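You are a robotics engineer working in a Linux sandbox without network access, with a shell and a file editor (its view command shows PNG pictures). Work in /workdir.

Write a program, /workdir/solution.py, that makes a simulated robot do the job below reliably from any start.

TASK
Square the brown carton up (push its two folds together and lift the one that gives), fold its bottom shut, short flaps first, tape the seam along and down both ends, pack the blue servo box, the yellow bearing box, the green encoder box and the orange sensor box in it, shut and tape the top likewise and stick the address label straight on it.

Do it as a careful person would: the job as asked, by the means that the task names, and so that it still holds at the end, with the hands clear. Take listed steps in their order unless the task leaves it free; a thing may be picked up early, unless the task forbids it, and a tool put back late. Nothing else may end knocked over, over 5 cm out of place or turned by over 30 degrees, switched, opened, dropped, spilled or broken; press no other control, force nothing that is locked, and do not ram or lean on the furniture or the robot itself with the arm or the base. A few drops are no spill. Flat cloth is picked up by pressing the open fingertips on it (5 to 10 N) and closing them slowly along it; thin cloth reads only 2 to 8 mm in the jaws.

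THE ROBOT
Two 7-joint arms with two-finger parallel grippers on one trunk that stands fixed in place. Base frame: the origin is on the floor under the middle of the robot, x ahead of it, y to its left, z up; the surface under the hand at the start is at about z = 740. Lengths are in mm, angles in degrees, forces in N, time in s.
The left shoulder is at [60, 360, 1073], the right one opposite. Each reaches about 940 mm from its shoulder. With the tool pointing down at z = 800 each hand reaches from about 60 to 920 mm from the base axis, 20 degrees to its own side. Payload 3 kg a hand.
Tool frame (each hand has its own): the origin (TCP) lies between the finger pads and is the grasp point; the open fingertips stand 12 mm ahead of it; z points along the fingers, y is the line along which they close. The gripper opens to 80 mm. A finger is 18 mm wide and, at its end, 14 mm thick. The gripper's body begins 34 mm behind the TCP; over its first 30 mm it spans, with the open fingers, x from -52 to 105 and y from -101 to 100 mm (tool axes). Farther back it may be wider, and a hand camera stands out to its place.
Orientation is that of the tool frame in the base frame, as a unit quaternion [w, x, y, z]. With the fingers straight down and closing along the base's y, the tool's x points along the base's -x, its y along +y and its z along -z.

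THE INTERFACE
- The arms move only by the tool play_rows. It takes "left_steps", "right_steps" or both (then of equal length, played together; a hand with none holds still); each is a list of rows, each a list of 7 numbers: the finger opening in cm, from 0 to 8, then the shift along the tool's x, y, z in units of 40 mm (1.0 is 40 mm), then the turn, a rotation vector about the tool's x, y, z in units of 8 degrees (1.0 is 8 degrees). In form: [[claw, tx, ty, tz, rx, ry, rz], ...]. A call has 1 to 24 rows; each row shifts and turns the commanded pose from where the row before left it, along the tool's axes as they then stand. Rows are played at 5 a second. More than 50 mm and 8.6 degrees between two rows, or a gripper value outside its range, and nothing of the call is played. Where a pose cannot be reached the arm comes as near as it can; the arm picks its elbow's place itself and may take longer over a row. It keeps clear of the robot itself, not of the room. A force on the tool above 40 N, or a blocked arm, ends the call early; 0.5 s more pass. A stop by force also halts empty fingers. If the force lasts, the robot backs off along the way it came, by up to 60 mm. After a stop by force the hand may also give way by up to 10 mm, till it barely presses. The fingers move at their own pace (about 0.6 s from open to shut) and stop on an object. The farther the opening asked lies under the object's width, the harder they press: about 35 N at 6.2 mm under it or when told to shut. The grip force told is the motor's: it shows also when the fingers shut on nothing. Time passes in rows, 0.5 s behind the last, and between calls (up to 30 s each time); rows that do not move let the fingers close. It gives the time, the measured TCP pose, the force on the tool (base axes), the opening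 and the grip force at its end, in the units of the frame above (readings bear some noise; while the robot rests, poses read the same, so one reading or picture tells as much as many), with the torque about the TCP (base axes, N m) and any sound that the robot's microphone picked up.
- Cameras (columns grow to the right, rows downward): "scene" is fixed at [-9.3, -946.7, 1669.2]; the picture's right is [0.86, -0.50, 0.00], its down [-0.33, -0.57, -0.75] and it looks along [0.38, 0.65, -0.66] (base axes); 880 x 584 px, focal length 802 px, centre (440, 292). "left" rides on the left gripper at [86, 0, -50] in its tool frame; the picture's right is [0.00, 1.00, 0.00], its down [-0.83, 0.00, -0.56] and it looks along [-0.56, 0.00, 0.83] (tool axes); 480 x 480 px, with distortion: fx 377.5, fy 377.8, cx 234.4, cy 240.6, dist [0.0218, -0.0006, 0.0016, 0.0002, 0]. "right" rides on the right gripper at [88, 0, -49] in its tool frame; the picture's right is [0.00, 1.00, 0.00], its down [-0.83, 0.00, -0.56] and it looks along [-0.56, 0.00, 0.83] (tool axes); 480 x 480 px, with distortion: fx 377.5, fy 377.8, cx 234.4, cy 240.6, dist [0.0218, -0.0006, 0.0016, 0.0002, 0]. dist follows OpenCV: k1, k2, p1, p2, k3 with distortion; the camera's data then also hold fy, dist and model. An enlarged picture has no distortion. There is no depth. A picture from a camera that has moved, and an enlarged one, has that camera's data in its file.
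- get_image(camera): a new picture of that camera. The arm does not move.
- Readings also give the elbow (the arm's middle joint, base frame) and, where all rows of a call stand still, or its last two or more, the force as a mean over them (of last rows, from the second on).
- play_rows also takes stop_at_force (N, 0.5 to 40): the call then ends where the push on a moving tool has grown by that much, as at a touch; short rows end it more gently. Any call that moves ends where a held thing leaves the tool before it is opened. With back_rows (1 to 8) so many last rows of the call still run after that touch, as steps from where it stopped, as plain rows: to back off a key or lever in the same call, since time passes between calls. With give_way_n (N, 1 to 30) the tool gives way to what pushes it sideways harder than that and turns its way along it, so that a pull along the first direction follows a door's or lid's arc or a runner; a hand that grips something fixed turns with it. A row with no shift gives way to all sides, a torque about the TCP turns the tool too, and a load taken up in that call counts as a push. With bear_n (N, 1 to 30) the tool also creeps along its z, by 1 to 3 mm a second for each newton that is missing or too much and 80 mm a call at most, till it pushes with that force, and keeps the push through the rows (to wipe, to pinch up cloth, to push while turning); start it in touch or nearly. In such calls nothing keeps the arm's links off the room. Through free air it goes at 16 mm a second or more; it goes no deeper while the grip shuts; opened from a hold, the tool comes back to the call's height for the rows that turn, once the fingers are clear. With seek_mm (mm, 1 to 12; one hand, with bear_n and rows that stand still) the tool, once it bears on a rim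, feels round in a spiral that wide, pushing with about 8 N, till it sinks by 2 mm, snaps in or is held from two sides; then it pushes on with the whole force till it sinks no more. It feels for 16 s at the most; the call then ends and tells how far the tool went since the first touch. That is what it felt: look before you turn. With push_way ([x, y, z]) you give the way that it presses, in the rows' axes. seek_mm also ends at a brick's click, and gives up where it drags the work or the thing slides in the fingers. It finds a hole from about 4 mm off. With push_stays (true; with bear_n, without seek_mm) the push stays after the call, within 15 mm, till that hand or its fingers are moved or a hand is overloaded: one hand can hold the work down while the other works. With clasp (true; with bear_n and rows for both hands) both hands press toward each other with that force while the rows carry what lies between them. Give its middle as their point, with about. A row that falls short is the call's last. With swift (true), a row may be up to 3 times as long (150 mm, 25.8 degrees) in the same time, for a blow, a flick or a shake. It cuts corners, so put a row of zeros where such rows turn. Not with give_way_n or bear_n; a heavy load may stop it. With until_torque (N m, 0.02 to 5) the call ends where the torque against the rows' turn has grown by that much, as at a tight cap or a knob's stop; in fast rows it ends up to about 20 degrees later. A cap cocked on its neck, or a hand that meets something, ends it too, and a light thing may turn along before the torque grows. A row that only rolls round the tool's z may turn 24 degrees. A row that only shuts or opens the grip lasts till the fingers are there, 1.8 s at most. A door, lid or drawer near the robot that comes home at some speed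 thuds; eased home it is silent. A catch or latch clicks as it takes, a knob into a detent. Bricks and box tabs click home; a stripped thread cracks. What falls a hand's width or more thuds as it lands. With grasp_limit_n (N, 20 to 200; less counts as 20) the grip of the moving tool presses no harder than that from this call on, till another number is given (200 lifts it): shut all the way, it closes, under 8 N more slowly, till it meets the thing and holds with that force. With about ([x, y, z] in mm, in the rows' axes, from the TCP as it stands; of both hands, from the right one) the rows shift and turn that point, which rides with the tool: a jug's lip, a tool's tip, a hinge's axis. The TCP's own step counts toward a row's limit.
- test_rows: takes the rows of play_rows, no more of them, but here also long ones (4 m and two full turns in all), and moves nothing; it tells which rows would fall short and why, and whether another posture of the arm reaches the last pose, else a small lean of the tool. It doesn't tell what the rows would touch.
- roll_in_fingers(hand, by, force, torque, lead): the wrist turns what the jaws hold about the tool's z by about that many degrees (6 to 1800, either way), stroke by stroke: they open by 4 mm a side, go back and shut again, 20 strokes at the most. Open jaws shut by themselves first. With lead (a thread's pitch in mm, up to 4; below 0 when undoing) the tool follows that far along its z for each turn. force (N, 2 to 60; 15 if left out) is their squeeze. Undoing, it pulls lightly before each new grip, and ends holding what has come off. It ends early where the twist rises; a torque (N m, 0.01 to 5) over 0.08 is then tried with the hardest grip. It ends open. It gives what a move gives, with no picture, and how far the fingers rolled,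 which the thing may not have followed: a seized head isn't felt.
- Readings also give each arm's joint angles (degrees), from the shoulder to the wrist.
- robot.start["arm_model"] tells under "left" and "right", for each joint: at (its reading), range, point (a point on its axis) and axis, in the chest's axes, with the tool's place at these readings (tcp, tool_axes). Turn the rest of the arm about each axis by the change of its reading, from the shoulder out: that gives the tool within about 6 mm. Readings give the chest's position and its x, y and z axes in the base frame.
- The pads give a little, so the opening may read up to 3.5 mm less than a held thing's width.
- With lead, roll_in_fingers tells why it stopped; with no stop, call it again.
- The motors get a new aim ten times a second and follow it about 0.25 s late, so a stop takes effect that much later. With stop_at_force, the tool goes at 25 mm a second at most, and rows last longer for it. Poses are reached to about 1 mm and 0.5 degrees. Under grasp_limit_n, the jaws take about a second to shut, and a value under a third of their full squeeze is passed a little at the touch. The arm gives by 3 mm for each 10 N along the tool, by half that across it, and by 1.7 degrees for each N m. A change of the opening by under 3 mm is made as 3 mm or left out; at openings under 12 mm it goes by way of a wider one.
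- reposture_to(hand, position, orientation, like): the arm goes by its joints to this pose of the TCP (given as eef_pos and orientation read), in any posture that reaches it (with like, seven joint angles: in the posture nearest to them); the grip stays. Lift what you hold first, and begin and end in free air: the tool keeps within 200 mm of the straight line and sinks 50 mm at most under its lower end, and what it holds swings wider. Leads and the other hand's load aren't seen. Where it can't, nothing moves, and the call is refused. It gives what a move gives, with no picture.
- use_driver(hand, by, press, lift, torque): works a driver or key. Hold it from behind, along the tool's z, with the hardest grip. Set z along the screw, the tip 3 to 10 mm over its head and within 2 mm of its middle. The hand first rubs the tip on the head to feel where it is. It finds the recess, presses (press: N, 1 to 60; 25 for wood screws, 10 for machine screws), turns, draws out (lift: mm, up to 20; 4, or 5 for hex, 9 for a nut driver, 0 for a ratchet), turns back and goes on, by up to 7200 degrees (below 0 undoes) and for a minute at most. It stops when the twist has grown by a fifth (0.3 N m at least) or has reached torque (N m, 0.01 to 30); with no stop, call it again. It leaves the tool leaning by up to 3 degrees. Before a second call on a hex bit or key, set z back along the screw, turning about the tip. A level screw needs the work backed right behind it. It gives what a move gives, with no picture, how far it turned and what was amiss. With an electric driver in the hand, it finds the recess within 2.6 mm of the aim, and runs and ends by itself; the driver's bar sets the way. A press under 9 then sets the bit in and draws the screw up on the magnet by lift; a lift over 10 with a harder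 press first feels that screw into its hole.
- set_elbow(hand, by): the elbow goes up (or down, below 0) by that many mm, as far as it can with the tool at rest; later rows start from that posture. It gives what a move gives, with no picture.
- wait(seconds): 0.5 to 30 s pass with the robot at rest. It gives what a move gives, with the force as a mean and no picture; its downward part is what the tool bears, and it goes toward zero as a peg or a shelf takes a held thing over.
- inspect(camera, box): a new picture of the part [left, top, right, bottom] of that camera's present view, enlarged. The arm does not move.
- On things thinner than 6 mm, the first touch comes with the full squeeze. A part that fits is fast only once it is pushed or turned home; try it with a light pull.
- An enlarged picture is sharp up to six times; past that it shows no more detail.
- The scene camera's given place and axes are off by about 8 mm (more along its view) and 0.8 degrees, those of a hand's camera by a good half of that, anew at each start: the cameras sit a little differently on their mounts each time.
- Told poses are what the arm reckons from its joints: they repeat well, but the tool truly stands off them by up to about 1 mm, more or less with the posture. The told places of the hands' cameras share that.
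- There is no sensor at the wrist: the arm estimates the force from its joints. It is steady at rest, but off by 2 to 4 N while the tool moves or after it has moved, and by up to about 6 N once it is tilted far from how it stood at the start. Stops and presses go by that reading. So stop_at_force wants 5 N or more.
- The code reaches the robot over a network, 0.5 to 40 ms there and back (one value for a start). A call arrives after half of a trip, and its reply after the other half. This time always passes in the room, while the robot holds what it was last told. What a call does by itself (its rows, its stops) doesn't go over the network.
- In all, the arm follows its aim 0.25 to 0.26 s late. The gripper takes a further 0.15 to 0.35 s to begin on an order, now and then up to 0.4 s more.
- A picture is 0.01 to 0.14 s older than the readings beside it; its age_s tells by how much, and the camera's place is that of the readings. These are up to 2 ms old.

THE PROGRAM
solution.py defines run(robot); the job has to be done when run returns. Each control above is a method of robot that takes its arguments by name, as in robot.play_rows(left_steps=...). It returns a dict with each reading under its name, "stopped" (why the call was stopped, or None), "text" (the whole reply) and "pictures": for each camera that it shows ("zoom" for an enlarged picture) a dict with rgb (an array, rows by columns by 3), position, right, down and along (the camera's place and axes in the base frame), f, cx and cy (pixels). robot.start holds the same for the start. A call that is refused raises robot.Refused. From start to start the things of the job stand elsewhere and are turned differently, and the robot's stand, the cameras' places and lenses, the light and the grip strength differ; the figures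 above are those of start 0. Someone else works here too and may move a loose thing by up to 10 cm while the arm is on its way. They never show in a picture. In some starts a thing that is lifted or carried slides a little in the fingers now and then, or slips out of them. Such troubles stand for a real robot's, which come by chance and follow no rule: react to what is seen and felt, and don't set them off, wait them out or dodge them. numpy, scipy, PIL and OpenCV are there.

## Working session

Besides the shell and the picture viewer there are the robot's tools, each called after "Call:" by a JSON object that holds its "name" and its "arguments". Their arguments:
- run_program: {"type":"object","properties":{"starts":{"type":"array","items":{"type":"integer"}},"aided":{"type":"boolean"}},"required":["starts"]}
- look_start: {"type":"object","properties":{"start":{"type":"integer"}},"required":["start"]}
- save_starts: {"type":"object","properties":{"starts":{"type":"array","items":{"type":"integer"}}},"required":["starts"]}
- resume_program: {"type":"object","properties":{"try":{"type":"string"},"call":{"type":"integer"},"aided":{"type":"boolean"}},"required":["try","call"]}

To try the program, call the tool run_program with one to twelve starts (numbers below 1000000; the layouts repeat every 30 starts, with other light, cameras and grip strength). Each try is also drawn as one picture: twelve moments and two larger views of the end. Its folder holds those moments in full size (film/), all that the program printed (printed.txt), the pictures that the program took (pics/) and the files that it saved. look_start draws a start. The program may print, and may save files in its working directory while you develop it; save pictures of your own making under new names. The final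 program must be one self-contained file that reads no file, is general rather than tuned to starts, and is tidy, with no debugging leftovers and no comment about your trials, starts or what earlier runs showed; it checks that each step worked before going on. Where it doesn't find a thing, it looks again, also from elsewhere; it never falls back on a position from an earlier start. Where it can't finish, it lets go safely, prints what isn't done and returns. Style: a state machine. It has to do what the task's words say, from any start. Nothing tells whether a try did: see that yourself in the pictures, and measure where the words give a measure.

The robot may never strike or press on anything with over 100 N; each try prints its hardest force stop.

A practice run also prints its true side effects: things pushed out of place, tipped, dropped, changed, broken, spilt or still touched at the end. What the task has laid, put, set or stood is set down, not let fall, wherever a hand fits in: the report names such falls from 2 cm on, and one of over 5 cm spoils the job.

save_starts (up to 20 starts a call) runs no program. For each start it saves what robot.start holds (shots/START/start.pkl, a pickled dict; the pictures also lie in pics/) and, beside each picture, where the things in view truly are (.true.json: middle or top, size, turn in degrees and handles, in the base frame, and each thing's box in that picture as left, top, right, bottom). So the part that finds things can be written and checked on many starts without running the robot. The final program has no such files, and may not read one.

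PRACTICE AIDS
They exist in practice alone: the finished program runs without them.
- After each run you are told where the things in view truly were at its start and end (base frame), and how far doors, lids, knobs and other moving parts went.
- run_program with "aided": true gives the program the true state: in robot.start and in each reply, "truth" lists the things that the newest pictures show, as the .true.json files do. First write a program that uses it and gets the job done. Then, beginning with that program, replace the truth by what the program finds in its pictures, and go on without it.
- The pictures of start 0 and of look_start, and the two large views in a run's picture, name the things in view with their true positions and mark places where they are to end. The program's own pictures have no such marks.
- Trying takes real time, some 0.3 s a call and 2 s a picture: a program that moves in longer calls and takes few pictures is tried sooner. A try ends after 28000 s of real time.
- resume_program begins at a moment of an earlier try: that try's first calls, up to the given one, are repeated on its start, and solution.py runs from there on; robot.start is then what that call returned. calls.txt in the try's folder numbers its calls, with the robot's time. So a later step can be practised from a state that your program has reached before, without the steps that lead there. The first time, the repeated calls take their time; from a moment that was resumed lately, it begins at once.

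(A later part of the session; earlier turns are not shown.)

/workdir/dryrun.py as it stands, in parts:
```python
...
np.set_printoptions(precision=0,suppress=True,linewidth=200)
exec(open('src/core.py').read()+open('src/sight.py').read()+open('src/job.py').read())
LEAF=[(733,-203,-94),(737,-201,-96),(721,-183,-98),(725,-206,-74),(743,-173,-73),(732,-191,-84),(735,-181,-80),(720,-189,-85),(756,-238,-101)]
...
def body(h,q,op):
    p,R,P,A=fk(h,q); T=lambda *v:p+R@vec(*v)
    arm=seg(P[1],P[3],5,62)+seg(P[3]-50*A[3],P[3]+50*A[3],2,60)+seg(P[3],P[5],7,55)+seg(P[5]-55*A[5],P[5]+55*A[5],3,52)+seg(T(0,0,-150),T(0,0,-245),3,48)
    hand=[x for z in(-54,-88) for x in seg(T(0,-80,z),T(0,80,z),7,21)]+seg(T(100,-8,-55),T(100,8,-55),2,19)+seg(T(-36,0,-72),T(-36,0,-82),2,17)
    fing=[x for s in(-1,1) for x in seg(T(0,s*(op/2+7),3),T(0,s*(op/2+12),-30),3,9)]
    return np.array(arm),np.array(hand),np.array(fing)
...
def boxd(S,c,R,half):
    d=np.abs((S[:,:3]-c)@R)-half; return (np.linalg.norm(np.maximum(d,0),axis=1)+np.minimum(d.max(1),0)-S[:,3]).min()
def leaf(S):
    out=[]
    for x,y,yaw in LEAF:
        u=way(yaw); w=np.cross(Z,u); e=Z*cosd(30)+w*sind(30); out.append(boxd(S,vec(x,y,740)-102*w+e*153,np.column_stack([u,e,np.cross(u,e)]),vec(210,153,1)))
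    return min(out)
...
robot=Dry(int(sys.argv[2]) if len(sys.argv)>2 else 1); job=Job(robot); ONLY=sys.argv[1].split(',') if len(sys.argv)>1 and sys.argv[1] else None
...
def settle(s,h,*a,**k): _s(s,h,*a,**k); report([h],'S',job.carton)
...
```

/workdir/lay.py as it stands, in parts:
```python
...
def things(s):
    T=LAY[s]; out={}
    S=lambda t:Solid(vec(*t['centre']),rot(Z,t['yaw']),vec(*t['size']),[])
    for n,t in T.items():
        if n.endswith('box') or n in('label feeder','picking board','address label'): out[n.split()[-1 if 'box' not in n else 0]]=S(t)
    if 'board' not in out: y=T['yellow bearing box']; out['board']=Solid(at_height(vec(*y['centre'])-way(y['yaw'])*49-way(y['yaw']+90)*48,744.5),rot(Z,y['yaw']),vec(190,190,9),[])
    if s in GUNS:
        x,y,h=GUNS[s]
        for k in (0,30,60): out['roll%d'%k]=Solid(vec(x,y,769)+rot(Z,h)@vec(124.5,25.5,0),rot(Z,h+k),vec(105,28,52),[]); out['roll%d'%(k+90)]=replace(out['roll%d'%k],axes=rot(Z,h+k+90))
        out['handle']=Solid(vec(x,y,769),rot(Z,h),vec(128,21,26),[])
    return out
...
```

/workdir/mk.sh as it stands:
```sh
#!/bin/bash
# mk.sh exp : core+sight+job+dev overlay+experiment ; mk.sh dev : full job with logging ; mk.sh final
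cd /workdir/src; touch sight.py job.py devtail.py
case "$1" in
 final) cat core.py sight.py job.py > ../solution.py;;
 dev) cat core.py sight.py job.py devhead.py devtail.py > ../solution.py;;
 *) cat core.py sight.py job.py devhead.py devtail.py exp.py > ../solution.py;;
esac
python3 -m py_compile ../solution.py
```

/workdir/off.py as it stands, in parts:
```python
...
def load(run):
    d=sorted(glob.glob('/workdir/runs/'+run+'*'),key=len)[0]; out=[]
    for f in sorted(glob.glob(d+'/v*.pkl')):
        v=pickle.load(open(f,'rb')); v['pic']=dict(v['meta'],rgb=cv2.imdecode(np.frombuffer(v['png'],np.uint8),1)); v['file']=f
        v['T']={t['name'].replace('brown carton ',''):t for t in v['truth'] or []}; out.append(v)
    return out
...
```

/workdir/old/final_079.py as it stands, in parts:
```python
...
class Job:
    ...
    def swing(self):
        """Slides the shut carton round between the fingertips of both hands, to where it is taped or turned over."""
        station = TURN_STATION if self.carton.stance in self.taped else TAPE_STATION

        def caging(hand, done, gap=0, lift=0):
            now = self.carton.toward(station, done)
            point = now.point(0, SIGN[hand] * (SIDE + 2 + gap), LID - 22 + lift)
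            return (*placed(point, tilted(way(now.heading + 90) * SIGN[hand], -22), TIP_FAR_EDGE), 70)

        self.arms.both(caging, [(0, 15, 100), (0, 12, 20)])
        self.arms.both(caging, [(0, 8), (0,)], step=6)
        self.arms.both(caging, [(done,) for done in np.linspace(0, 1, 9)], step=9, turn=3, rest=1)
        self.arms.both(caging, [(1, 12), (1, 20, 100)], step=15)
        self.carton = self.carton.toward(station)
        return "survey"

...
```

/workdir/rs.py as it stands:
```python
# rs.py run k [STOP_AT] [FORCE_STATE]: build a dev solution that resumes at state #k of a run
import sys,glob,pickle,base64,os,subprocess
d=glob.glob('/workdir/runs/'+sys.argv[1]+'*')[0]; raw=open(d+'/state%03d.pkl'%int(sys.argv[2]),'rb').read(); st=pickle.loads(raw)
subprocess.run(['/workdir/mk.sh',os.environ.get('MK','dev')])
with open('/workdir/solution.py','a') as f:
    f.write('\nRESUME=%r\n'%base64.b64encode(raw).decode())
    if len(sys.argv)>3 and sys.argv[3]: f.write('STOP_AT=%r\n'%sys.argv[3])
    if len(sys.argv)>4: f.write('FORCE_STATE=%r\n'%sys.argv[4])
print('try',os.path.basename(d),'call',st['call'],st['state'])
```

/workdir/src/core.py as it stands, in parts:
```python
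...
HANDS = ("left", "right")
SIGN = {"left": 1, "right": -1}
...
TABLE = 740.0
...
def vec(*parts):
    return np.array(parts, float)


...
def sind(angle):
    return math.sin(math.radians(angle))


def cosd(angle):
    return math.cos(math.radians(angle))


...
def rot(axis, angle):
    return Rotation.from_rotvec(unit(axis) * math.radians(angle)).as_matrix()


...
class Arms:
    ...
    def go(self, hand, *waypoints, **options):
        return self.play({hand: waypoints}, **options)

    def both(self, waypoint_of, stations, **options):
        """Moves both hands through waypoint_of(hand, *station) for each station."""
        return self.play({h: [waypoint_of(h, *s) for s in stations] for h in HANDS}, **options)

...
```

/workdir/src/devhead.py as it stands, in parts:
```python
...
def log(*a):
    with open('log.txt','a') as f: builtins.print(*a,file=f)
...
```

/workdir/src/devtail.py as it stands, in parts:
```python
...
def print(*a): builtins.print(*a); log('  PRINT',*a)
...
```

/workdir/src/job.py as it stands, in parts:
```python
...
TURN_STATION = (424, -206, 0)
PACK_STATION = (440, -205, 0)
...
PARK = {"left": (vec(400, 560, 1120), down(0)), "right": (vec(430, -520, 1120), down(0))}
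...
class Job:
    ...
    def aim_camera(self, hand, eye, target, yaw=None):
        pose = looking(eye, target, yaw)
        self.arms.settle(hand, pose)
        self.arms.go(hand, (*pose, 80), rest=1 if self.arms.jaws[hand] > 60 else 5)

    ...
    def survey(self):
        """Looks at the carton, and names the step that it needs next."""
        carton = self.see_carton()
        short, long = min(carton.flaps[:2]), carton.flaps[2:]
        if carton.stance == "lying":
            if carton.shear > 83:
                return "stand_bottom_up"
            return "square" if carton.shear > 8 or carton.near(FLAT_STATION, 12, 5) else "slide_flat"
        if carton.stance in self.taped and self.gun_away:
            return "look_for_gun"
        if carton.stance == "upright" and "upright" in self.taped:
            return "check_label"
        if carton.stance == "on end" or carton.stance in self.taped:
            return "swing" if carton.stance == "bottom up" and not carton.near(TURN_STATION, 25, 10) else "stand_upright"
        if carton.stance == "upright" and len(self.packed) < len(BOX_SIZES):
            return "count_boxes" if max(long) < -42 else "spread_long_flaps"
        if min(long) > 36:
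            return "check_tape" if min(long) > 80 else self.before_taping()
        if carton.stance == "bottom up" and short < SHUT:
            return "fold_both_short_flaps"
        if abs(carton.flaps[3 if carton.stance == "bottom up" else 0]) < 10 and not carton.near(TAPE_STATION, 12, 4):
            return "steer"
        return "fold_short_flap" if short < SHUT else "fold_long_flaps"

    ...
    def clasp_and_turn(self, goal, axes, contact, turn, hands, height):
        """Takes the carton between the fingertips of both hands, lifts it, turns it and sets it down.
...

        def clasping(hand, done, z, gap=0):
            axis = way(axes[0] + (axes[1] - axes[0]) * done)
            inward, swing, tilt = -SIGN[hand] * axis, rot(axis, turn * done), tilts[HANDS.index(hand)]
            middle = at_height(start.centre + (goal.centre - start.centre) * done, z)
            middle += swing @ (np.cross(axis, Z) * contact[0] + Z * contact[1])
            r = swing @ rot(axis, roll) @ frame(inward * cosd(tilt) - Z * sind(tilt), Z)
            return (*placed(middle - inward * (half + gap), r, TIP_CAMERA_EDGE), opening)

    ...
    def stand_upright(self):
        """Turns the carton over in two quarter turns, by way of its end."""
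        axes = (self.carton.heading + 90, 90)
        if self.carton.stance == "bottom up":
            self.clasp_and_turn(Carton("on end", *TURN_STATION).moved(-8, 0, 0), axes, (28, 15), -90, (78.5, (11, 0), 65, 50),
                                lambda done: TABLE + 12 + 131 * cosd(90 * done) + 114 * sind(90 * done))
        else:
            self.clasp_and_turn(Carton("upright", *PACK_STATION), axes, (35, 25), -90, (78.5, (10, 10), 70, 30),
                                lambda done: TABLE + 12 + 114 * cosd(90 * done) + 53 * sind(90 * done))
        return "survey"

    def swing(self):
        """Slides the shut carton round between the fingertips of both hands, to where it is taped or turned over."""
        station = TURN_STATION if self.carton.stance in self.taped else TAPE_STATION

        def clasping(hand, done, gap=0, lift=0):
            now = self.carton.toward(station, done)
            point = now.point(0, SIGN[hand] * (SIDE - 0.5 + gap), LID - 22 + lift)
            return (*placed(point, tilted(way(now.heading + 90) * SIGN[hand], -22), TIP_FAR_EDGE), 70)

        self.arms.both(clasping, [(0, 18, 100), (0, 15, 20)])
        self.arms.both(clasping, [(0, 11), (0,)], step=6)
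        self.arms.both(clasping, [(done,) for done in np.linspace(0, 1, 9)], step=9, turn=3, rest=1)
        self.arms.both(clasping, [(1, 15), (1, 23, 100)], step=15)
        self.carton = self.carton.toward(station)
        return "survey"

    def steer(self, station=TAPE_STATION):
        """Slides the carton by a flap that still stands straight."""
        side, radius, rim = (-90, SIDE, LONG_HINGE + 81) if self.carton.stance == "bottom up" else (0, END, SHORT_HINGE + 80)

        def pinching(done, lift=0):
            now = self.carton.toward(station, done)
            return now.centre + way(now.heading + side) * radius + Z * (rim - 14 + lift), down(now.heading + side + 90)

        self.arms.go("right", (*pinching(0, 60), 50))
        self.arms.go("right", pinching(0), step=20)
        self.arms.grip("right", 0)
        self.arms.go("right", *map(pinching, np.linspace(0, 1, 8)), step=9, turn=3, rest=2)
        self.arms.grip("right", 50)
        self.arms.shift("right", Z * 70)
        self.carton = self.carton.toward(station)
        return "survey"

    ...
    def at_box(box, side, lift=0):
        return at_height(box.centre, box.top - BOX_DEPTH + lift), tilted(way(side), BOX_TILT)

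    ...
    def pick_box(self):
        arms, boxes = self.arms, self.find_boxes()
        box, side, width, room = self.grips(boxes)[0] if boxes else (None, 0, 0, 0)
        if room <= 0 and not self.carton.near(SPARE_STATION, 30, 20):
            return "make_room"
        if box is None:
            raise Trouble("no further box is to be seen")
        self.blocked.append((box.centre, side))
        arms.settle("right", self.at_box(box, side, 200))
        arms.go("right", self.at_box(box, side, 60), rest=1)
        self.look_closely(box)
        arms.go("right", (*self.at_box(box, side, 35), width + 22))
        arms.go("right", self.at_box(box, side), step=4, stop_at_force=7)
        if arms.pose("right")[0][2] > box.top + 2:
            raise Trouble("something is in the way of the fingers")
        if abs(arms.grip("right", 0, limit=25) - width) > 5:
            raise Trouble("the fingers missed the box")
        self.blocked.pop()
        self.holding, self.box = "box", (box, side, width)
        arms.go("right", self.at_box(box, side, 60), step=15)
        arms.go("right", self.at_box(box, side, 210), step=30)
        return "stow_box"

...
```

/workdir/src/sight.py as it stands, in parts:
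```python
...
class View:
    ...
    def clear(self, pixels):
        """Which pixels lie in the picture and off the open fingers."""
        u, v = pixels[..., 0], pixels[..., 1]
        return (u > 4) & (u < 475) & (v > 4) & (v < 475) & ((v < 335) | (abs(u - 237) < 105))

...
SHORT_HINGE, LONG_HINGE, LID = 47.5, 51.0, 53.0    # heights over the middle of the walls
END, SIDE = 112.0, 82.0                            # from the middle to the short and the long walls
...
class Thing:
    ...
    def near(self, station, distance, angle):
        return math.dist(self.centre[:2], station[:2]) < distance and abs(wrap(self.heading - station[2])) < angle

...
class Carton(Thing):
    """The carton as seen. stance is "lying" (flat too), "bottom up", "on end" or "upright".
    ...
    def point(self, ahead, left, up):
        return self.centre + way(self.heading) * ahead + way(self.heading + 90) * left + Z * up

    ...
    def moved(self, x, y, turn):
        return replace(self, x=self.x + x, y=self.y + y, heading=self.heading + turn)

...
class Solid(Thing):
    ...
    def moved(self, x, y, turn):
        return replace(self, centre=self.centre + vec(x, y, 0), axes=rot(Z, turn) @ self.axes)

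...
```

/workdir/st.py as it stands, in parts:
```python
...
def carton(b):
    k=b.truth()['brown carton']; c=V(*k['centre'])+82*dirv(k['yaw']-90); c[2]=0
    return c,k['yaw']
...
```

```bash
cd /workdir && cut -c1-150 runs/082_start46/log.txt | grep -v aim_cam
```

```text
== #21 swing t=370 call 166 cpu 1
371.9 swing:1039 l [ 377 -120  930] e [ 0.3  0.3 -0.6] F [ 1.2  0.2 -1.2] op 70.1 q [44, 11, 10, 136, -17, 11, 20]
371.9 swing:1039 r [ 516 -289  930] e [ 0.  -0.7 -0.2] F [ 0.3 -0.8 -1. ] op 69.8 q [1, 4, 2, 134, 21, 56, -140]
373.7 swing:1040 l [ 387 -131  910] e [-1.6  1.1 -0.1] F [-4.9  5.2 -0.8] op 70.1 q [46, 15, 9, 133, -19, 10, 22]
373.7 swing:1040 r [ 506 -277  910] e [ 1.3 -1.4  0.6] F [ 5.2 -6.2 -0.7] op 69.8 q [2, 6, 3, 136, 22, 53, -140]
377.8 swing:1041 l [ 424 -112  910] e [ 0.8  2.4 -0.7] F [-0.5  8.9 -1.7] op 70.1 q [6, 22, 44, 130, -1, 18, -43]
377.8 swing:1041 r [ 424 -300  910] e [-0.1 -2.3  0.7] F [ 2.2 -8.5  0.2] op 69.8 q [1, -12, 3, 160, 39, 37, -118]
380.0 swing:1042 l [ 424  -89 1010] e [ 0.  -0.1  0.2] F [-0.1  1.3 -1.1] op 70.1 q [-10, 6, 60, 130, 18, 31, -55]
380.0 swing:1042 r [ 424 -323 1010] e [-0.2 -0.2 -0.3] F [ 0.4  0.6 -1.3] op 69.8 q [-4, -27, 1, 156, 27, 55, -110]
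== #22 survey t=380 call 170 cpu 1
  CARTON v33 seen bottom up 439.0 -205.6 h-1.5 s90 [90, 90, 90, 90] 0.59 | true bottom up 438.0 -206.0 h0.0 s90 [90, 91, 90, 90] | 2s
== #23 stand_upright t=387 call 174 cpu 3
392.6 clasp_and_turn:1001 Sl [ 465  -64 1073] e [ 0.3  0.1 -0. ] F [ 1.  -0.8 -4. ] op 80.0 q [14, 7, 16, 130, 99, 73, 108]
398.5 clasp_and_turn:1001 Sr [ 455 -347 1072] e [0.  0.2 0.2] F [ 1.9 -2.   2.8] op 80.0 q [-21, 0, -9, 141, 68, 107, 101]
  ?? stopped in row 5 (left hand) the force on the tool passed its limit at 40 N (the readings are from after the stop); the commanded pose is now the
  stopped: stopped in row 5 (left hand): the force on the tool passed its limit at 40 N (the readings are from after the stop); the commanded pose is 
400.4 clasp_and_turn:1002 l [ 464 -102  889] e [0. 0. 0.] F [ 4.1 -0.1 -3.3] op 49.9 q [17, 34, 16, 121, 102, 70, 88]
400.4 clasp_and_turn:1002 r [ 455 -311  883] e [0. 0. 0.] F [ 2.4 -0.5  1.1] op 49.9 q [-18, 28, -5, 137, 70, 98, 79]
  PRINT stand_upright: stopped in row 5 (left hand): the force on the tool passed its limit at 40 N (the readings are from after the stop); the comman
== #24 recover t=400 call 179 cpu 3
403.5 recover:807 Gl [ 464 -102  889] e [-0.1 -0.2  0.4] F [ 4.2  0.1 -3.5] op 62.1 gf 0.1 q [17, 34, 16, 121, 102, 70, 88]
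406.3 rise:197 l [ 467  -88 1040] e [ 0.1 -0.1  0.2] F [ 3.1  0.5 -4.2] op 62.1 q [14, 13, 18, 127, 100, 70, 104]
410.2 recover:809 Sl [ 400  560 1120] e [-0.4 -0.2  0.3] F [-0.5 -0.2  0.2] op 62.1 q [-30, -29, -1, 140, 0, 69, -30]
411.3 recover:807 Gr [ 455 -311  883] e [ 0.4  0.4 -0.1] F [ 1.2 -0.3  1.9] op 61.8 gf 0.2 q [-18, 28, -5, 137, 70, 98, 79]
414.3 rise:197 r [ 455 -326 1040] e [0.5 0.5 0.7] F [ 1.8 -1.   0.7] op 61.8 q [-19, 3, -7, 142, 69, 104, 97]
417.9 recover:809 Sr [ 430 -520 1120] e [0.1 0.2 0. ] F [-0.3  0.7 -2.1] op 61.8 q [-23, -27, 0, 139, 0, 69, -23]
== #25 survey t=418 call 186 cpu 3
  CARTON v35 seen bottom up 440.9 -208.6 h0.0 s90 [90, 90, 90, 90] 0.59 | true bottom up 438.0 -206.0 h0.0 s90 [90, 91, 90, 90] | 1s
== #26 stand_upright t=426 call 190 cpu 5
432.1 clasp_and_turn:1001 Sl [ 463  -67 1073] e [ 0.1 -0.1 -0. ] F [ 2.4  1.2 -3.8] op 80.0 q [15, 6, 15, 131, 101, 72, 107]
437.9 clasp_and_turn:1001 Sr [ 461 -349 1072] e [0.5 0.1 0.2] F [ 1.5 -1.6  1. ] op 80.0 q [-22, 2, -7, 138, 67, 108, 101]
439.5 clasp_and_turn:1002 l [ 463 -103  883] e [-0.  -0.   0.1] F [ 3.2 -0.4 -4.5] op 49.9 q [18, 34, 16, 121, 104, 70, 87]
439.5 clasp_and_turn:1002 r [ 461 -313  882] e [ 0.  -0.4 -0.7] F [ 1.8 -1.   2.7] op 49.9 q [-16, 29, -6, 135, 69, 99, 79]
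441.1 clasp_and_turn:1003 l [ 463 -117  883] e [1.6 5.  0.3] F [ 0.  14.  -2.6] op 50.2 q [18, 35, 16, 120, 105, 69, 87]
441.1 clasp_and_turn:1003 r [ 461 -299  882] e [ 0.6 -5.8  0. ] F [  2.8 -15.    1. ] op 49.9 q [-16, 28, -6, 136, 71, 98, 79]
449.7 clasp_and_turn:1006 l [ 404 -114  888] e [ 0.4  5.9 -1.8] F [ 2.1 12.3 -4.6] op 50.2 q [27, 24, 16, 135, 131, 60, -13]
449.7 clasp_and_turn:1006 r [ 405 -296  886] e [ 0.5 -5.4 -1.2] F [  2.3 -14.6   2.2] op 49.9 q [-20, 24, -4, 145, 67, 96, -15]
451.3 clasp_and_turn:1010 l [ 404 -114  876] e [1.6 7.3 0.6] F [ 2.7 15.9  4.8] op 50.2 q [27, 25, 15, 135, 131, 61, -14]
451.3 clasp_and_turn:1010 r [ 405 -296  874] e [ 0.3 -3.8  1.6] F [  1.1 -12.7  10.6] op 49.6 q [-20, 25, -4, 144, 67, 96, -16]
452.6 clasp_and_turn:1011 l [ 404 -103  876] e [-0.4 -0.5 -0.4] F [ 1.9 -0.9 -5.9] op 49.9 q [27, 25, 15, 135, 130, 61, -14]
452.6 clasp_and_turn:1011 r [ 405 -308  874] e [ 0.4  1.2 -0.3] F [1.6 0.1 1.7] op 49.9 q [-21, 26, -4, 143, 66, 96, -16]
454.0 clasp_and_turn:1012 l [ 404  -54 1026] e [ 0.5 -0.4 -1.2] F [ 2.2  1.2 -3.9] op 49.9 q [23, -3, 16, 146, 122, 57, 6]
454.0 clasp_and_turn:1012 r [ 405 -356 1024] e [-0.2  0.6 -0.3] F [ 1.6 -2.1  1.7] op 49.9 q [-25, 2, -9, 146, 61, 107, 2]
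== #27 survey t=454 call 201 cpu 5
  CARTON v37 seen on end 417.5 -204.1 h-0.4 s90 [0, 0, 0, 0] 0.68 | true on end 416.0 -206.0 h0.0 s90 [0, 0, 0, 0] | 2s
== #28 stand_upright t=465 call 205 cpu 7
471.3 clasp_and_turn:1001 Sl [ 447  -62 1067] e [0.1 0.  0.3] F [ 3.8  0.5 -4.2] op 80.0 q [13, 5, 17, 134, 103, 73, 110]
477.3 clasp_and_turn:1001 Sr [ 445 -346 1067] e [ 0.3 -0.2 -0.2] F [ 1.4 -1.   2.4] op 80.0 q [-21, 3, -7, 135, 59, 111, 105]
478.8 clasp_and_turn:1002 l [447 -98 877] e [ 0.   0.3 -0.1] F [ 2.3  1.3 -2.2] op 29.8 q [17, 35, 17, 124, 105, 71, 89]
478.8 clasp_and_turn:1002 r [ 445 -310  877] e [ 0.2  0.6 -0.3] F [ 2.2 -1.7  2.1] op 29.8 q [-16, 29, -6, 133, 62, 98, 85]
480.4 clasp_and_turn:1003 l [ 447 -112  877] e [1.9 5.3 0.3] F [ 1.3 14.  -1.9] op 29.8 q [17, 35, 18, 123, 106, 70, 90]
480.4 clasp_and_turn:1003 r [ 446 -296  877] e [ 1.2 -5.8  0.1] F [  2.3 -15.3   3. ] op 29.8 q [-15, 28, -5, 134, 63, 97, 85]
489.1 clasp_and_turn:1006 l [ 417 -113  834] e [ 0.9  5.  -1.8] F [ 1.6 13.9 -4.9] op 29.8 q [26, 34, 14, 130, 127, 63, -11]
489.1 clasp_and_turn:1006 r [ 417 -297  834] e [ 1.3 -6.2 -0.1] F [  2.  -13.3   2.6] op 30.1 q [-20, 26, -2, 144, 71, 84, -12]
490.6 clasp_and_turn:1010 l [ 417 -113  821] e [0.4 4.8 1.6] F [ 0.4 11.7  5.1] op 29.8 q [26, 36, 14, 129, 127, 64, -12]
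490.6 clasp_and_turn:1010 r [ 417 -297  821] e [ 0.3 -6.1  1.7] F [  0.9 -13.8  10.4] op 30.1 q [-20, 29, -2, 143, 72, 84, -13]
492.0 clasp_and_turn:1011 l [ 417 -102  821] e [ 0.2 -0.9 -0.1] F [-0.2 -0.4 -3.6] op 29.8 q [27, 35, 12, 130, 127, 65, -12]
492.0 clasp_and_turn:1011 r [ 417 -308  821] e [ 0.3 -0.4  0.1] F [1.4 0.2 1.5] op 29.8 q [-20, 29, -2, 143, 71, 84, -13]
493.3 clasp_and_turn:1012 l [417 -53 971] e [ 0.5 -0.1 -0.8] F [ 1.8  0.3 -3.9] op 29.8 q [23, 7, 14, 143, 121, 62, 5]
493.3 clasp_and_turn:1012 r [ 417 -357  971] e [ 0.5 -0.2 -0.1] F [ 2.  -1.3  1.2] op 29.8 q [-24, 4, -7, 148, 62, 94, 5]
== #29 survey t=493 call 216 cpu 7
  CARTON v39 seen upright 441.9 -205.2 h-0.5 s90 [0, 0, 1, 1] 0.67 | true upright 441.0 -206.0 h-0.5 s90 [0, 0, 0, 1] | 6s
== #30 spread_long_flaps t=505 call 220 cpu 13
```

```bash
cd /workdir && python3 - <<'E'
s=open('src/job.py').read(); o=open('old/job_079.py').read()
a=s.index('    def swing(self):'); b=s.index('    def steer(self')
s=s[:a]+o[o.index('    def swing(self):'):o.index('    def steer(self')]+s[b:]
open('src/job.py','w').write(s)
E
diff old/job_079.py src/job.py; cat dryrun.py; cat fr1.py; ls *.py
```

```text
691c691
<         p, r = self.at_label(label.centre - ahead * 19 + Z * 6, ahead, 42)
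---
>         p, r = self.at_label(label.centre - ahead * 19 + Z * 9, ahead, 42)
693c693
<         arms.go("right", (vec(450, -50, 1080), down(90)), (p + back * 60 + Z * 100, r, 40), (p + back * 40, r))
---
>         arms.go("right", (vec(450, -50, 1080), down(90)), (p + back * 60 + Z * 100, r, 56), (p + back * 40, r))
698c698,701
<         arms.go("right", (at_height(p + back * 40, 1000), r))
---
>         arms.go("right", (at_height(p + back * 40, 1000), r), rest=1)
>         if find_label([self.view("right")], label.centre, 25):
>             self.holding = None
>             raise Trouble("the label is still on its feeder")
import dry,sys,traceback,builtins
from dry import *
PAR['lim']=.005
np.set_printoptions(precision=0,suppress=True,linewidth=200)
exec(open('src/core.py').read()+open('src/sight.py').read()+open('src/job.py').read())
LEAF=[(733,-203,-94),(737,-201,-96),(721,-183,-98),(725,-206,-74),(743,-173,-73),(732,-191,-84),(735,-181,-80),(720,-189,-85),(756,-238,-101)]
def seg(a,b,n,r): return [np.r_[a+(b-a)*t,r] for t in np.linspace(0,1,n)]
def body(h,q,op):
    p,R,P,A=fk(h,q); T=lambda *v:p+R@vec(*v)
    arm=seg(P[1],P[3],5,62)+seg(P[3]-50*A[3],P[3]+50*A[3],2,60)+seg(P[3],P[5],7,55)+seg(P[5]-55*A[5],P[5]+55*A[5],3,52)+seg(T(0,0,-150),T(0,0,-245),3,48)
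    hand=[x for z in(-54,-88) for x in seg(T(0,-80,z),T(0,80,z),7,21)]+seg(T(100,-8,-55),T(100,8,-55),2,19)+seg(T(-36,0,-72),T(-36,0,-82),2,17)
    fing=[x for s in(-1,1) for x in seg(T(0,s*(op/2+7),3),T(0,s*(op/2+12),-30),3,9)]
    return np.array(arm),np.array(hand),np.array(fing)
def gun(h,q):
    if h!='right' or not(STATE[0]=='tape' and robot.op[h]<25): return np.zeros((0,4))
    p,R=fk(h,q)[:2]; T=lambda *g:p+R@GUN_GRIP[1].T@(vec(*g)-vec(5.5,0,0)-GUN_GRIP[0])
    return np.array(seg(T(-50,0,0),T(60,0,0),5,14)+[np.r_[T(130+37*cosd(a),26+37*sind(a),z),18] for a in range(0,360,45) for z in(-10,10)]+seg(T(235,-34,-13),T(235,-34,13),2,13))
def shoulder(h,q):
    G=gun(h,q)
    if not len(G): return 999
    p,R,P,A=fk(h,q); S=np.array(seg(P[1]-70*A[1],P[1]+70*A[1],7,60)+seg(P[1]-Z*250,P[1],6,62)+seg(P[1],P[3],5,62))
    return (np.linalg.norm(G[:,None,:3]-S[None,:,:3],axis=2)-G[:,None,3]-S[None,:,3]).min()
def boxd(S,c,R,half):
    d=np.abs((S[:,:3]-c)@R)-half; return (np.linalg.norm(np.maximum(d,0),axis=1)+np.minimum(d.max(1),0)-S[:,3]).min()
def leaf(S):
    out=[]
    for x,y,yaw in LEAF:
        u=way(yaw); w=np.cross(Z,u); e=Z*cosd(30)+w*sind(30); out.append(boxd(S,vec(x,y,740)-102*w+e*153,np.column_stack([u,e,np.cross(u,e)]),vec(210,153,1)))
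    return min(out)
def cartond(S,c):
    if c.stance=='lying': return boxd(S,c.centre,rot(Z,c.heading),vec(110+80*abs(cosd(c.shear)),131,c.centre[2]-740))
    if c.stance=='on end': return boxd(S,c.centre+way(c.heading)*39,rot(Z,c.heading),vec(92,84,114))
    up=51+81*max(cosd(f) for f in c.flaps); lo=c.centre[2]-740
    return boxd(S,c.centre+Z*(up-lo)/2,rot(Z,c.heading),vec(114,84,(up+lo)/2))
robot=Dry(int(sys.argv[2]) if len(sys.argv)>2 else 1); job=Job(robot); ONLY=sys.argv[1].split(',') if len(sys.argv)>1 and sys.argv[1] else None
STATE=['']
def report(hs,what,carton):
    tr=robot.trace[:]; robot.trace.clear()
    if ONLY and STATE[0] not in ONLY or not tr: return
    who=[f for f in traceback.extract_stack()[:-2] if f.name not in('go','both','shift','play','<lambda>','glide')][-1]
    for h in hs:
        o=[k for k in HANDS if k!=h][0]; m={}
        for t in tr[::2]+tr[-1:]:
            a,b,f=body(h,t[h],robot.op[h]); S=np.r_[a,b,f,gun(h,t[h])]; O=np.concatenate(body(o,t[o],robot.op[o])); AB=np.r_[a[5:],b]
            v=dict(butt=shoulder(h,t[h]),lim=np.minimum(t[h]-LO,HI-t[h]).min(),arms=(np.linalg.norm(S[:,None,:3]-O[None,:,:3],axis=2)-S[:,None,3]-O[None,:,3]).min(),leaf=leaf(S),gun=boxd(AB,vec(470,-515,769),np.eye(3),vec(150,75,29)),board=boxd(AB,vec(385,135,765),np.eye(3),vec(105,120,25)),feed=boxd(AB,vec(595,120,778),np.eye(3),vec(95,100,38)),table=(AB[:,2]-AB[:,3]).min()-740,carton=cartond(S,carton))
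            for k in v: m[k]=min(m.get(k,1e9),v[k])
        e=np.linalg.norm(fk(h,robot.q[h])[0]-job.arms.aim[h][0]); q=robot.q[h]
        lim=dict(butt=60,lim=10,arms=60,leaf=20,gun=15,board=15,feed=15,table=15,carton=25)
        bad=' '.join('%s=%d'%(k,m[k]) for k in m if m[k]<lim[k] and (k!='carton' or what=='S' or who.name in('aim_camera','grip_gun')))+(' ERR %.0f'%e if e>2 else '')+(' DRIFT' if abs(q[2])>62 else '')
        if bad or ONLY: builtins.print('  %s:%d'%(who.name,who.lineno),what+h[0],job.arms.aim[h][0],'q',np.round(q).astype(int).tolist(),bad)
_p,_s=Arms.play,Arms.settle
def play(s,paths,*a,**k): r=_p(s,paths,*a,**k); report(paths,'',job.carton); return r
def settle(s,h,*a,**k): _s(s,h,*a,**k); report([h],'S',job.carton)
Arms.play,Arms.settle=play,settle
Job.view=lambda s,h:None
_step=Job.step
def step(s,st):
    if st!='survey': builtins.print('==',st,'t=%d'%robot.t)
    STATE[0]=st; SEEN.add(st); return _step(s,st)
Job.step=step
import os
ENV=lambda k,d:[float(x) for x in os.environ.get(k,d).split(',')]
mount_errors=lambda *v:({h:np.zeros(6) for h in HANDS},999)
colour_gains=lambda v:1
Outlines=lambda v:None
CARTON=ENV('CARTON','400,-190,-110'); job.carton=job.last_seen=Carton('lying',*CARTON,2)
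find_carton=lambda v,g:g[0]
G=ENV('GUN','440,-535,5')
find_gun=lambda v:replace(gun_model(),centre=vec(G[0],G[1],769)-88*way(G[2])-17.5*way(G[2]+90),axes=rot(Z,G[2]))
SL=dict(blue=(-45,47),green=(-45,-37),orange=(49,-37),yellow=(49,48)); B=ENV('BOARD','385,135,-92')
BOXES={n:replace(box_model(n),centre=vec(B[0],B[1],749+BOX_SIZES[n][2]/2)+way(B[2])*SL[n][0]+way(B[2]+90)*SL[n][1],axes=rot(Z,B[2])) for n in SL}
find_box=lambda v,n:BOXES[n]
L=ENV('LABEL','555,110,0')
SEEN=set()
find_label=lambda v,z,r:Solid(vec(L[0],L[1],z[2]),rot(Z,L[2] if z[2]==FEEDER_TOP else job.carton.heading),vec(75,50,.1),[]) if z[2]==FEEDER_TOP or 'stick_label' in SEEN else None
best_solid=lambda o,seeds,*a,**k:seeds[0]
evidence=lambda *a:(1,1)
taped_places=lambda v,c,p:np.ones(len(p),bool)
_grip=Arms.grip
def grip(s,h,op,*a,**k):
    robot.held={'take_gun':21,'flip_gun':21,'drag_gun':21 if job.gun is None or job.gun.axes[2,2]>.7 else 54,'pick_box':WIDTH[0]}.get(STATE[0],0)*(op==0)
    return _grip(s,h,op,*a,**k)
Arms.grip=grip
WIDTH=[0]; _grips=Job.grips
def grips(s,b):
    g=_grips(s,b); WIDTH[0]=g[0][2]; builtins.print('   grip',[n for n in b if b[n] is g[0][0]],'side %.0f width %.0f room %.0f'%g[0][1:]); return g
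Job.grips=grips
_down=Job.set_box_down
def set_down(s,pose):
    _down(s,pose); n=[n for n in BOXES if tuple(BOX_SIZES[n])==tuple(s.box[0].size)][0]; BOXES[n]=replace(BOXES[n],centre=pose[0]-Z*(BOX_SIZES[n][2]/2-BOX_DEPTH))
Job.set_box_down=set_down
if __name__=='__main__':
    if os.environ.get('FROM'):
        exec(os.environ['FROM'])
    else: job.run()
    print('t=%d'%robot.t)
job.carton=Carton('bottom up',*TAPE_STATION,flaps=(88,88,88,88)); job.gun_away=True; job.gun_home=replace(gun_model(),centre=vec(340,-520,769),axes=rot(Z,3))
for h in HANDS: job.arms.settle(h,PARK[h])
def G(x,y,h,roll,pitch,z): return replace(gun_model(),centre=vec(x,y,740+z),axes=rot(Z,h)@rot(Y,pitch)@rot(X,roll))
for g in (G(508,-339,-56,180,-4,21),G(420,-400,-47,-90,-21,32),G(420,-400,-47,90,7,18),G(335,-385,-76,0,0,29),G(272,-482,-11,-90,-21,32)):
    job.gun=g; job.step('drag_gun'); job.arms.settle('right',PARK['right'])
base0.py
cam.py
cl.py
cs.py
cs2.py
cv.py
cz.py
dev.py
dry.py
dry_extra.py
dryrun.py
ec.py
ecs.py
ends.py
es.py
exp.py
fr1.py
fr2.py
g1.py
g2.py
k1.py
k2.py
k3.py
k4.py
k5.py
k6.py
k7.py
k8.py
k9.py
kin.py
lay.py
lim.py
mont.py
off.py
rs.py
solution.py
sq.py
st.py
t1.py
t10.py
t11.py
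t12.py
t13.py
t14.py
t15.py
t16.py
t17.py
t18.py
t19.py
t2.py
t20.py
t3.py
t4.py
t5.py
t6.py
t7.py
t8.py
t9.py
tab.py
tab2.py
tab3.py
```

```bash
cd /workdir && cat > k10.py <<'E'
import sys,os,glob,json,re
sys.argv=['x','none']; exec(open('dryrun.py').read().split("if __name__")[0])
FE={}
for f in glob.glob('shots/*/pics/*.true.json')+glob.glob('shots/*/*.true.json'):
    T=json.load(open(f)); T=T if isinstance(T,list) else T.get('things',T.get('truth',[]))
    for t in T:
        if t['name']=='label feeder': FE[int(f.split('/')[1])%30]=(vec(*t['centre']),t['yaw'])
print(len(FE))
def trial(x,tilts,roll,contact,stance='bottom up'):
    job.carton=Carton(stance,x,-205,0,flaps=(90,)*4); robot.op.update(left=80,right=80)
    for h in HANDS: job.arms.settle(h,PARK[h])
    for h in HANDS: job.aim_camera(h,vec(x,-205,1221)+vec(-70,290,0)*SIGN[h],job.carton.centre)
    TR=[]
    def rep(hs,what,carton): TR.extend(robot.trace); robot.trace.clear()
    globals()['report']=rep; robot.trace.clear()
    try:
      if stance=='bottom up': job.clasp_and_turn(Carton("on end", *TURN_STATION).moved(-8, 0, 0), (90,90), contact, -90, (78.5, tilts, roll, 50), lambda done: TABLE + 12 + 131 * cosd(90 * done) + 114 * sind(90 * done))
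      else: job.clasp_and_turn(Carton("upright", *PACK_STATION), (90,90), contact, -90, (78.5, tilts, roll, 30), lambda done: TABLE + 12 + 114 * cosd(90 * done) + 53 * sind(90 * done))
    except Trouble as e: print(e)
    m={}
    for t in TR[::2]:
        a,b,f=body('left',t['left'],50); AB=np.r_[a[5:],b]; a2,b2,_=body('right',t['right'],50)
        v=dict(feed=min(boxd(AB,c,rot(Z,y),vec(59,60,38)) for c,y in FE.values()),board=boxd(AB,vec(385,135,765),np.eye(3),vec(105,120,25)),liml=np.minimum(t['left']-LO,HI-t['left']).min(),limr=np.minimum(t['right']-LO,HI-t['right']).min(),leaf=leaf(np.r_[a,b,a2,b2]))
        for k in v: m[k]=min(m.get(k,1e9),v[k])
    print(stance,x,tilts,roll,contact,' '.join('%s=%d'%kv for kv in m.items()),'q5 %d..%d q6 %d..%d q3 %d'%(min(t['left'][4] for t in TR[40:]),max(t['left'][4] for t in TR[40:]),min(t['left'][5] for t in TR[40:]),max(t['left'][5] for t in TR[40:]),max(abs(t['left'][2]) for t in TR)))
for a in [((11,0),65,(28,15)),((5,0),65,(28,15)),((0,0),65,(28,15)),((5,0),70,(28,15)),((0,0),70,(28,15)),((5,0),70,(18,15)),((0,0),70,(15,15)),((5,0),72,(10,15))]: trial(446,*a)
trial(417,(10,10),70,(35,25),'on end')
E
python3 k10.py
```

```text
29
bottom up 446 (11, 0) 65 (28, 15) feed=4 board=26 liml=11 limr=23 leaf=61 q5 100..130 q6 56..71 q3 19
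bottom up 446 (5, 0) 65 (28, 15) feed=5 board=18 liml=15 limr=23 leaf=67 q5 107..127 q6 63..70 q3 19
bottom up 446 (0, 0) 65 (28, 15) feed=13 board=17 liml=18 limr=17 leaf=72 q5 114..124 q6 68..74 q3 19
bottom up 446 (5, 0) 70 (28, 15) feed=8 board=14 liml=10 limr=18 leaf=71 q5 107..126 q6 63..70 q3 19
bottom up 446 (0, 0) 70 (28, 15) feed=13 board=11 liml=13 limr=18 leaf=73 q5 114..124 q6 68..74 q3 19
bottom up 446 (5, 0) 70 (18, 15) feed=14 board=13 liml=10 limr=18 leaf=80 q5 108..126 q6 64..70 q3 19
bottom up 446 (0, 0) 70 (15, 15) feed=23 board=11 liml=13 limr=18 leaf=84 q5 115..124 q6 69..74 q3 19
bottom up 446 (5, 0) 72 (10, 15) feed=25 board=16 liml=9 limr=11 leaf=86 q5 109..126 q6 64..70 q3 19
on end 417 (10, 10) 70 (35, 25) feed=17 board=7 liml=9 limr=19 leaf=81 q5 103..127 q6 60..72 q3 18
```

```bash
cd /workdir && sed -i '/^for a in \[((11/,$d' k10.py && cat >> k10.py <<'E'
for a in [((8,0),65,(12,15)),((11,0),65,(10,15)),((6,0),65,(10,15)),((8,0),65,(5,15))]: trial(446,*a)
trial(430,(8,0),65,(8,15))
for a in [((10,10),70,(28,25)),((10,10),66,(35,25))]: trial(417,*a,'on end')
E
python3 k10.py; sed -i 's/axes, (28, 15), -90, (78.5, (11, 0), 65, 50)/axes, (8, 15), -90, (78.5, (8, 0), 65, 50)/' src/job.py; python3 rs.py 074_start46 21 'state=="spread_long_flaps"'
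```

```text
29
bottom up 446 (8, 0) 65 (12, 15) feed=11 board=16 liml=13 limr=24 leaf=78 q5 105..129 q6 60..70 q3 19
bottom up 446 (11, 0) 65 (10, 15) feed=10 board=19 liml=12 limr=24 leaf=76 q5 101..130 q6 57..71 q3 19
bottom up 446 (6, 0) 65 (10, 15) feed=14 board=15 liml=15 limr=24 leaf=82 q5 107..127 q6 63..70 q3 19
bottom up 446 (8, 0) 65 (5, 15) feed=16 board=16 liml=14 limr=24 leaf=84 q5 105..129 q6 61..70 q3 19
bottom up 430 (8, 0) 65 (8, 15) feed=26 board=16 liml=14 limr=24 leaf=95 q5 106..129 q6 61..70 q3 19
on end 417 (10, 10) 70 (28, 25) feed=23 board=0 liml=9 limr=19 leaf=88 q5 103..127 q6 60..72 q3 18
on end 417 (10, 10) 66 (35, 25) feed=14 board=7 liml=12 limr=23 leaf=78 q5 103..128 q6 59..71 q3 18
try 074_start46 call 166 swing
```

Call:
{"name": "resume_program", "arguments": {"try": "074_start46", "call": 166, "aided": true}}

```text
start 46: the program ran to its end; ended at 466 s after 40 calls; force stops 0; side effects: none; picture: runs/083_start46/film.png
truly, at the start (base frame, mm): brown carton middle [436.0, -152.0, 742.0], turned -98.0 degrees; blue servo box middle [424.0, 152.0, 769.0], turned -91.0 degrees; brown carton inside top [392.0, -145.0, 823.0], turned -98.0 degrees; yellow bearing box middle [423.0, 57.0, 763.0], turned -91.0 degrees; green encoder box middle [338.0, 153.0, 766.0], turned -91.0 degrees; orange sensor box middle [337.0, 58.0, 767.0], turned -91.0 degrees; address label middle [521.0, 73.0, 815.0], turned -80.0 degrees; label feeder middle [566.0, 81.0, 777.0], turned -80.0 degrees; brown carton back top flap middle [503.0, -323.0, 751.0], turned to 0.0 degrees (shut 90.0, open 0.0); picking board middle [376.0, 107.0, 744.0], turned -91.0 degrees; brown carton right top flap middle [495.0, -352.0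, 745.0], turned to -0.0 degrees (shut 90.0, open 0.0); carton leaflet middle [780.0, -199.0, 873.0], turned -97.0 degrees; brown carton front top flap middle [526.0, -165.0, 742.0], turned to 0.0 degrees (shut 90.0, open 0.0); brown carton back wall middle [413.0, -310.0, 751.0], turned to 178.0 degrees (shut 90.0, open 0.0); brown carton left top flap middle [527.0, -135.0, 748.0], turned to 0.0 degrees (shut 90.0, open 0.0); brown carton right wall middle [409.0, -340.0, 745.0], turned to 2.0 degrees (shut 90.0, open 0.0)
truly, at the end (base frame, mm): brown carton middle [441.0, -123.0, 792.0], turned 0.0 degrees; blue servo box middle [424.0, 152.0, 769.0], turned -91.0 degrees; yellow bearing box middle [423.0, 57.0, 763.0], turned -91.0 degrees; green encoder box middle [338.0, 153.0, 766.0], turned -91.0 degrees; orange sensor box middle [337.0, 58.0, 767.0], turned -91.0 degrees; address label middle [521.0, 73.0, 815.0], turned -80.0 degrees; brown carton back top flap middle [441.0, -287.0, 884.0], turned to 0.7 degrees (shut 90.0, open 0.0); brown carton front top flap middle [441.0, -123.0, 884.0], turned to 0.1 degrees (shut 90.0, open 0.0); brown carton left top flap middle [329.0, -205.0, 880.0], turned to 0.0 degrees (shut 90.0, open 0.0); brown carton right top flap middle [552.0, -206.0, 880.0], turned to 0.6 degrees (shut 90.0, open 0.0); brown carton back wall middle [441.0, -287.0, 792.0], turned to 90.5 degrees (shut 90.0, open 0.0); red tape gun middle [463.0, -548.0, 769.0], turned 14.0 degrees; brown carton left wall middle [329.0, -205.0, 792.0], turned to 89.5 degrees (shut 90.0, open 0.0); brown carton right wall middle [553.0, -206.0, 792.0], turned to 89.5 degrees (shut 90.0, open 0.0); picking board middle [376.0, 107.0, 744.0], turned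 -91.0 degrees; label feeder middle [566.0, 81.0, 777.0], turned -80.0 degrees
truly, parts that move: brown carton back top flap turns from 90 (shut) to 0 (open) degrees: 0 at the start, 0 to 0.8 on the way, 0.7 at the end; brown carton right top flap turns from 90 (shut) to 0 (open) degrees: -0 at the start, -0 to 0.6 on the way, 0.6 at the end; brown carton front top flap turns from 90 (shut) to 0 (open) degrees: 0 at the start, 0 to 0.3 on the way, 0.1 at the end; brown carton back wall turns from 90 (shut) to 0 (open) degrees: 178 at the start, 90.5 to 178 on the way, 90.5 at the end; brown carton left top flap turns from 90 (shut) to 0 (open) degrees: 0 at the start, 0 to 0 on the way, 0 at the end; brown carton right wall turns from 90 (shut) to 0 (open) degrees: 2 at the start, 2 to 89.5 on the way, 89.5 at the end; brown carton front bottom flap turns from 90 (shut) to 0 (open) degrees: 90.3 at the start, 90.2 to 90.3 on the way, 90.2 at the end; brown carton back bottom flap turns from 90 (shut) to 0 (open) degrees: 90.3 at the start, 90.1 to 90.3 on the way, 90.1 at the end
```

```bash
cd /workdir && cut -c1-150 runs/083_start46/log.txt | grep -v "aim_cam\|swing" | head -22
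```

```text
== #22 survey t=380 call 170 cpu 1
  CARTON v33 seen bottom up 444.1 -206.1 h-1.5 s90 [90, 90, 90, 90] 0.60 | true bottom up 442.5 -206.0 h0.0 s90 [90, 91, 90, 90] | 2s
== #23 stand_upright t=387 call 174 cpu 2
392.3 clasp_and_turn:1001 Sl [ 449  -65 1073] e [0.8 0.2 0.4] F [ 3.7  0.4 -5. ] op 80.0 q [14, 4, 17, 134, 104, 72, 106]
398.2 clasp_and_turn:1001 Sr [ 440 -347 1072] e [ 0.5 -0.1 -0.1] F [1.2 0.3 2.2] op 80.0 q [-22, -2, -9, 143, 66, 108, 100]
399.7 clasp_and_turn:1002 l [ 448 -101  883] e [ 0.2 -0.1  0.1] F [ 2.1 -0.5 -4.4] op 49.9 q [17, 34, 17, 124, 107, 70, 84]
399.7 clasp_and_turn:1002 r [ 441 -311  882] e [-0.5  0.2  0. ] F [ 2.4 -0.4  2.7] op 49.9 q [-19, 26, -5, 139, 69, 97, 77]
401.3 clasp_and_turn:1003 l [ 448 -115  883] e [ 2.6  5.9 -0.4] F [ 3.5 12.6 -1.9] op 49.6 q [18, 34, 17, 123, 108, 69, 85]
401.3 clasp_and_turn:1003 r [ 442 -297  882] e [-0.5 -5.3 -0.5] F [ -0.3 -14.3   2. ] op 50.2 q [-18, 26, -4, 140, 70, 97, 77]
410.2 clasp_and_turn:1006 l [ 404 -114  867] e [ 1.4  6.  -0.7] F [ 3.5 12.2 -2.8] op 49.9 q [26, 28, 15, 134, 129, 65, -15]
410.2 clasp_and_turn:1006 r [ 405 -296  866] e [ 0.1 -5.3 -1.4] F [  1.1 -13.7   0.4] op 50.2 q [-20, 27, -4, 143, 67, 95, -16]
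411.8 clasp_and_turn:1010 l [ 404 -114  855] e [0.8 5.  2.3] F [-0.3 15.9  7.7] op 49.9 q [26, 30, 15, 133, 129, 66, -16]
411.8 clasp_and_turn:1010 r [ 405 -296  854] e [ 0.5 -5.9  0.2] F [ -0.2 -16.3   5.4] op 50.2 q [-21, 29, -3, 142, 67, 95, -18]
413.1 clasp_and_turn:1011 l [ 404 -103  855] e [-0.1 -0.2 -0.2] F [ 2.6 -0.4 -5.2] op 49.9 q [25, 30, 15, 134, 128, 66, -16]
413.1 clasp_and_turn:1011 r [ 405 -308  854] e [-0.3  0.8  0.2] F [2.1 0.3 2. ] op 49.9 q [-21, 29, -4, 142, 66, 95, -18]
414.6 clasp_and_turn:1012 l [ 404  -54 1005] e [-0.7 -0.1 -0. ] F [ 1.1  1.1 -2.6] op 49.9 q [21, 1, 16, 146, 122, 63, 2]
414.6 clasp_and_turn:1012 r [ 405 -356 1004] e [0.4 0.4 0.2] F [ 1.9 -0.3  2.4] op 49.9 q [-25, 5, -8, 146, 60, 106, 0]
== #24 survey t=415 call 185 cpu 3
  CARTON v35 seen on end 416.9 -205.4 h-0.4 s90 [0, 0, 0, 0] 0.69 | true on end 415.0 -206.0 h0.0 s90 [0, 0, 0, 0] | 2s
== #25 stand_upright t=426 call 189 cpu 5
432.0 clasp_and_turn:1001 Sl [ 447  -64 1067] e [-0.2  0.6 -0.3] F [ 2.3  0.5 -3.5] op 80.0 q [15, 5, 16, 134, 103, 73, 110]
437.9 clasp_and_turn:1001 Sr [ 444 -347 1067] e [ 0.5 -0.2 -0.4] F [ 1.6 -1.5  1.2] op 80.0 q [-21, 3, -7, 135, 58, 111, 104]
```

```bash
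cd /workdir && python3 - <<'E'
s=open('src/job.py').read()
s=s.replace('point = now.point(0, SIGN[hand] * (SIDE + 2 + gap), LID - 22 + lift)','point = now.point(0, SIGN[hand] * (SIDE - 0.5 + gap), LID - 22 + lift)')
s=s.replace('''        self.arms.both(caging, [(0, 15, 100), (0, 12, 20)])
        self.arms.both(caging, [(0, 8), (0,)], step=6)''','''        self.arms.both(caging, [(0, 18, 100), (0, 15, 20)])
        self.arms.both(caging, [(0, 11), (0,)], step=6)''')
s=s.replace('self.arms.both(caging, [(1, 12), (1, 20, 100)], step=15)','self.arms.both(caging, [(1, 15), (1, 23, 100)], step=15)')
s=s.replace('caging','clasping').replace('carton.near(TURN_STATION, 25, 10)','carton.near(TURN_STATION, 30, 10)')
s=s.replace('arms.go("right", self.at_box(box, side), step=4, stop_at_force=7)','arms.go("right", self.at_box(box, side), step=4, stop_at_force=9)')
open('src/job.py','w').write(s)
import glob,re,numpy as np
from collections import defaultdict
D=defaultdict(list)
for f in glob.glob('runs/07[024]*/log.txt')+glob.glob('runs/06*/log.txt'):
    for l in open(f):
        m=re.match(r'  CARTON v(\d+) seen (bottom up|upright) \S+ \S+ h(\S+) s90 \[(.*?)\] \S+ \| true (bottom up|upright) \S+ \S+ h(\S+) s90 \[(.*?)\]',l)
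        if m:
            a=eval(m[4]); b=eval(m[7])
            if min(a[2:])<36:
              for i in (0,1):
                if b[i]>70: D[m[2],round(float(m[3])/45)*45,i].append((a[i]-min(b[i],90),a[i],b[i],f[5:16],m[1]))
for k,v in sorted(D.items()):
    e=np.array([x[0] for x in v]); t=np.array([x[2] for x in v]); print(k,len(v),'err',np.percentile(e,[0,5,50,95,100]),'true',np.percentile(t,[0,5,50,95,100]),[x[1:] for x in v if x[1]<86][:8])
E
```

```text
('bottom up', 0, 0) 1 err [-58. -58. -58. -58. -58.] true [90. 90. 90. 90. 90.] [(32, 90, '064_start23', '33')]
('bottom up', 0, 1) 1 err [-81. -81. -81. -81. -81.] true [91. 91. 91. 91. 91.] [(9, 91, '064_start23', '33')]
('bottom up', 45, 0) 69 err [-5. -1.  0.  2.  3.] true [83. 83. 90. 92. 93.] [(85, 84, '060_start2/', '20'), (85, 91, '064_start23', '31'), (85, 83, '060_start1/', '22'), (84, 83, '060_start14', '20'), (84, 83, '060_start14', '22'), (84, 83, '060_start14', '24'), (85, 83, '060_start14', '26'), (85, 83, '060_start14', '28')]
('bottom up', 45, 1) 69 err [-53.  -4.   0.   1.   3.] true [84. 85. 91. 93. 95.] [(83, 85, '060_start2/', '20'), (37, 91, '064_start23', '31'), (85, 92, '064_start19', '20'), (84, 92, '065_start25', '20')]
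('bottom up', 90, 0) 66 err [-2. -2.  0.  1.  4.] true [83.   83.25 90.   92.   93.  ] [(85, 84, '060_start1/', '20'), (84, 83, '060_start14', '18'), (84, 85, '060_start17', '18'), (83, 83, '060_start3/', '18'), (84, 83, '060_start18', '22'), (83, 84, '060_start15', '18'), (84, 83, '060_start11', '18'), (85, 85, '060_start12', '20')]
('bottom up', 90, 1) 66 err [-120.     -4.75    0.      1.      3.  ] true [84. 85. 92. 93. 94.] [(82, 92, '074_start50', '18'), (84, 94, '074_start50', '20'), (-30, 92, '064_start1/', '20'), (85, 94, '064_start1/', '22'), (85, 86, '060_start17', '18'), (85, 85, '060_start18', '22'), (85, 86, '060_start15', '18')]
('upright', 45, 0) 98 err [-2. -1.  0.  2.  2.] true [86. 87. 90. 92. 94.] []
('upright', 45, 1) 49 err [-3. -2.  0.  2.  3.] true [85. 88. 91. 94. 95.] []
```

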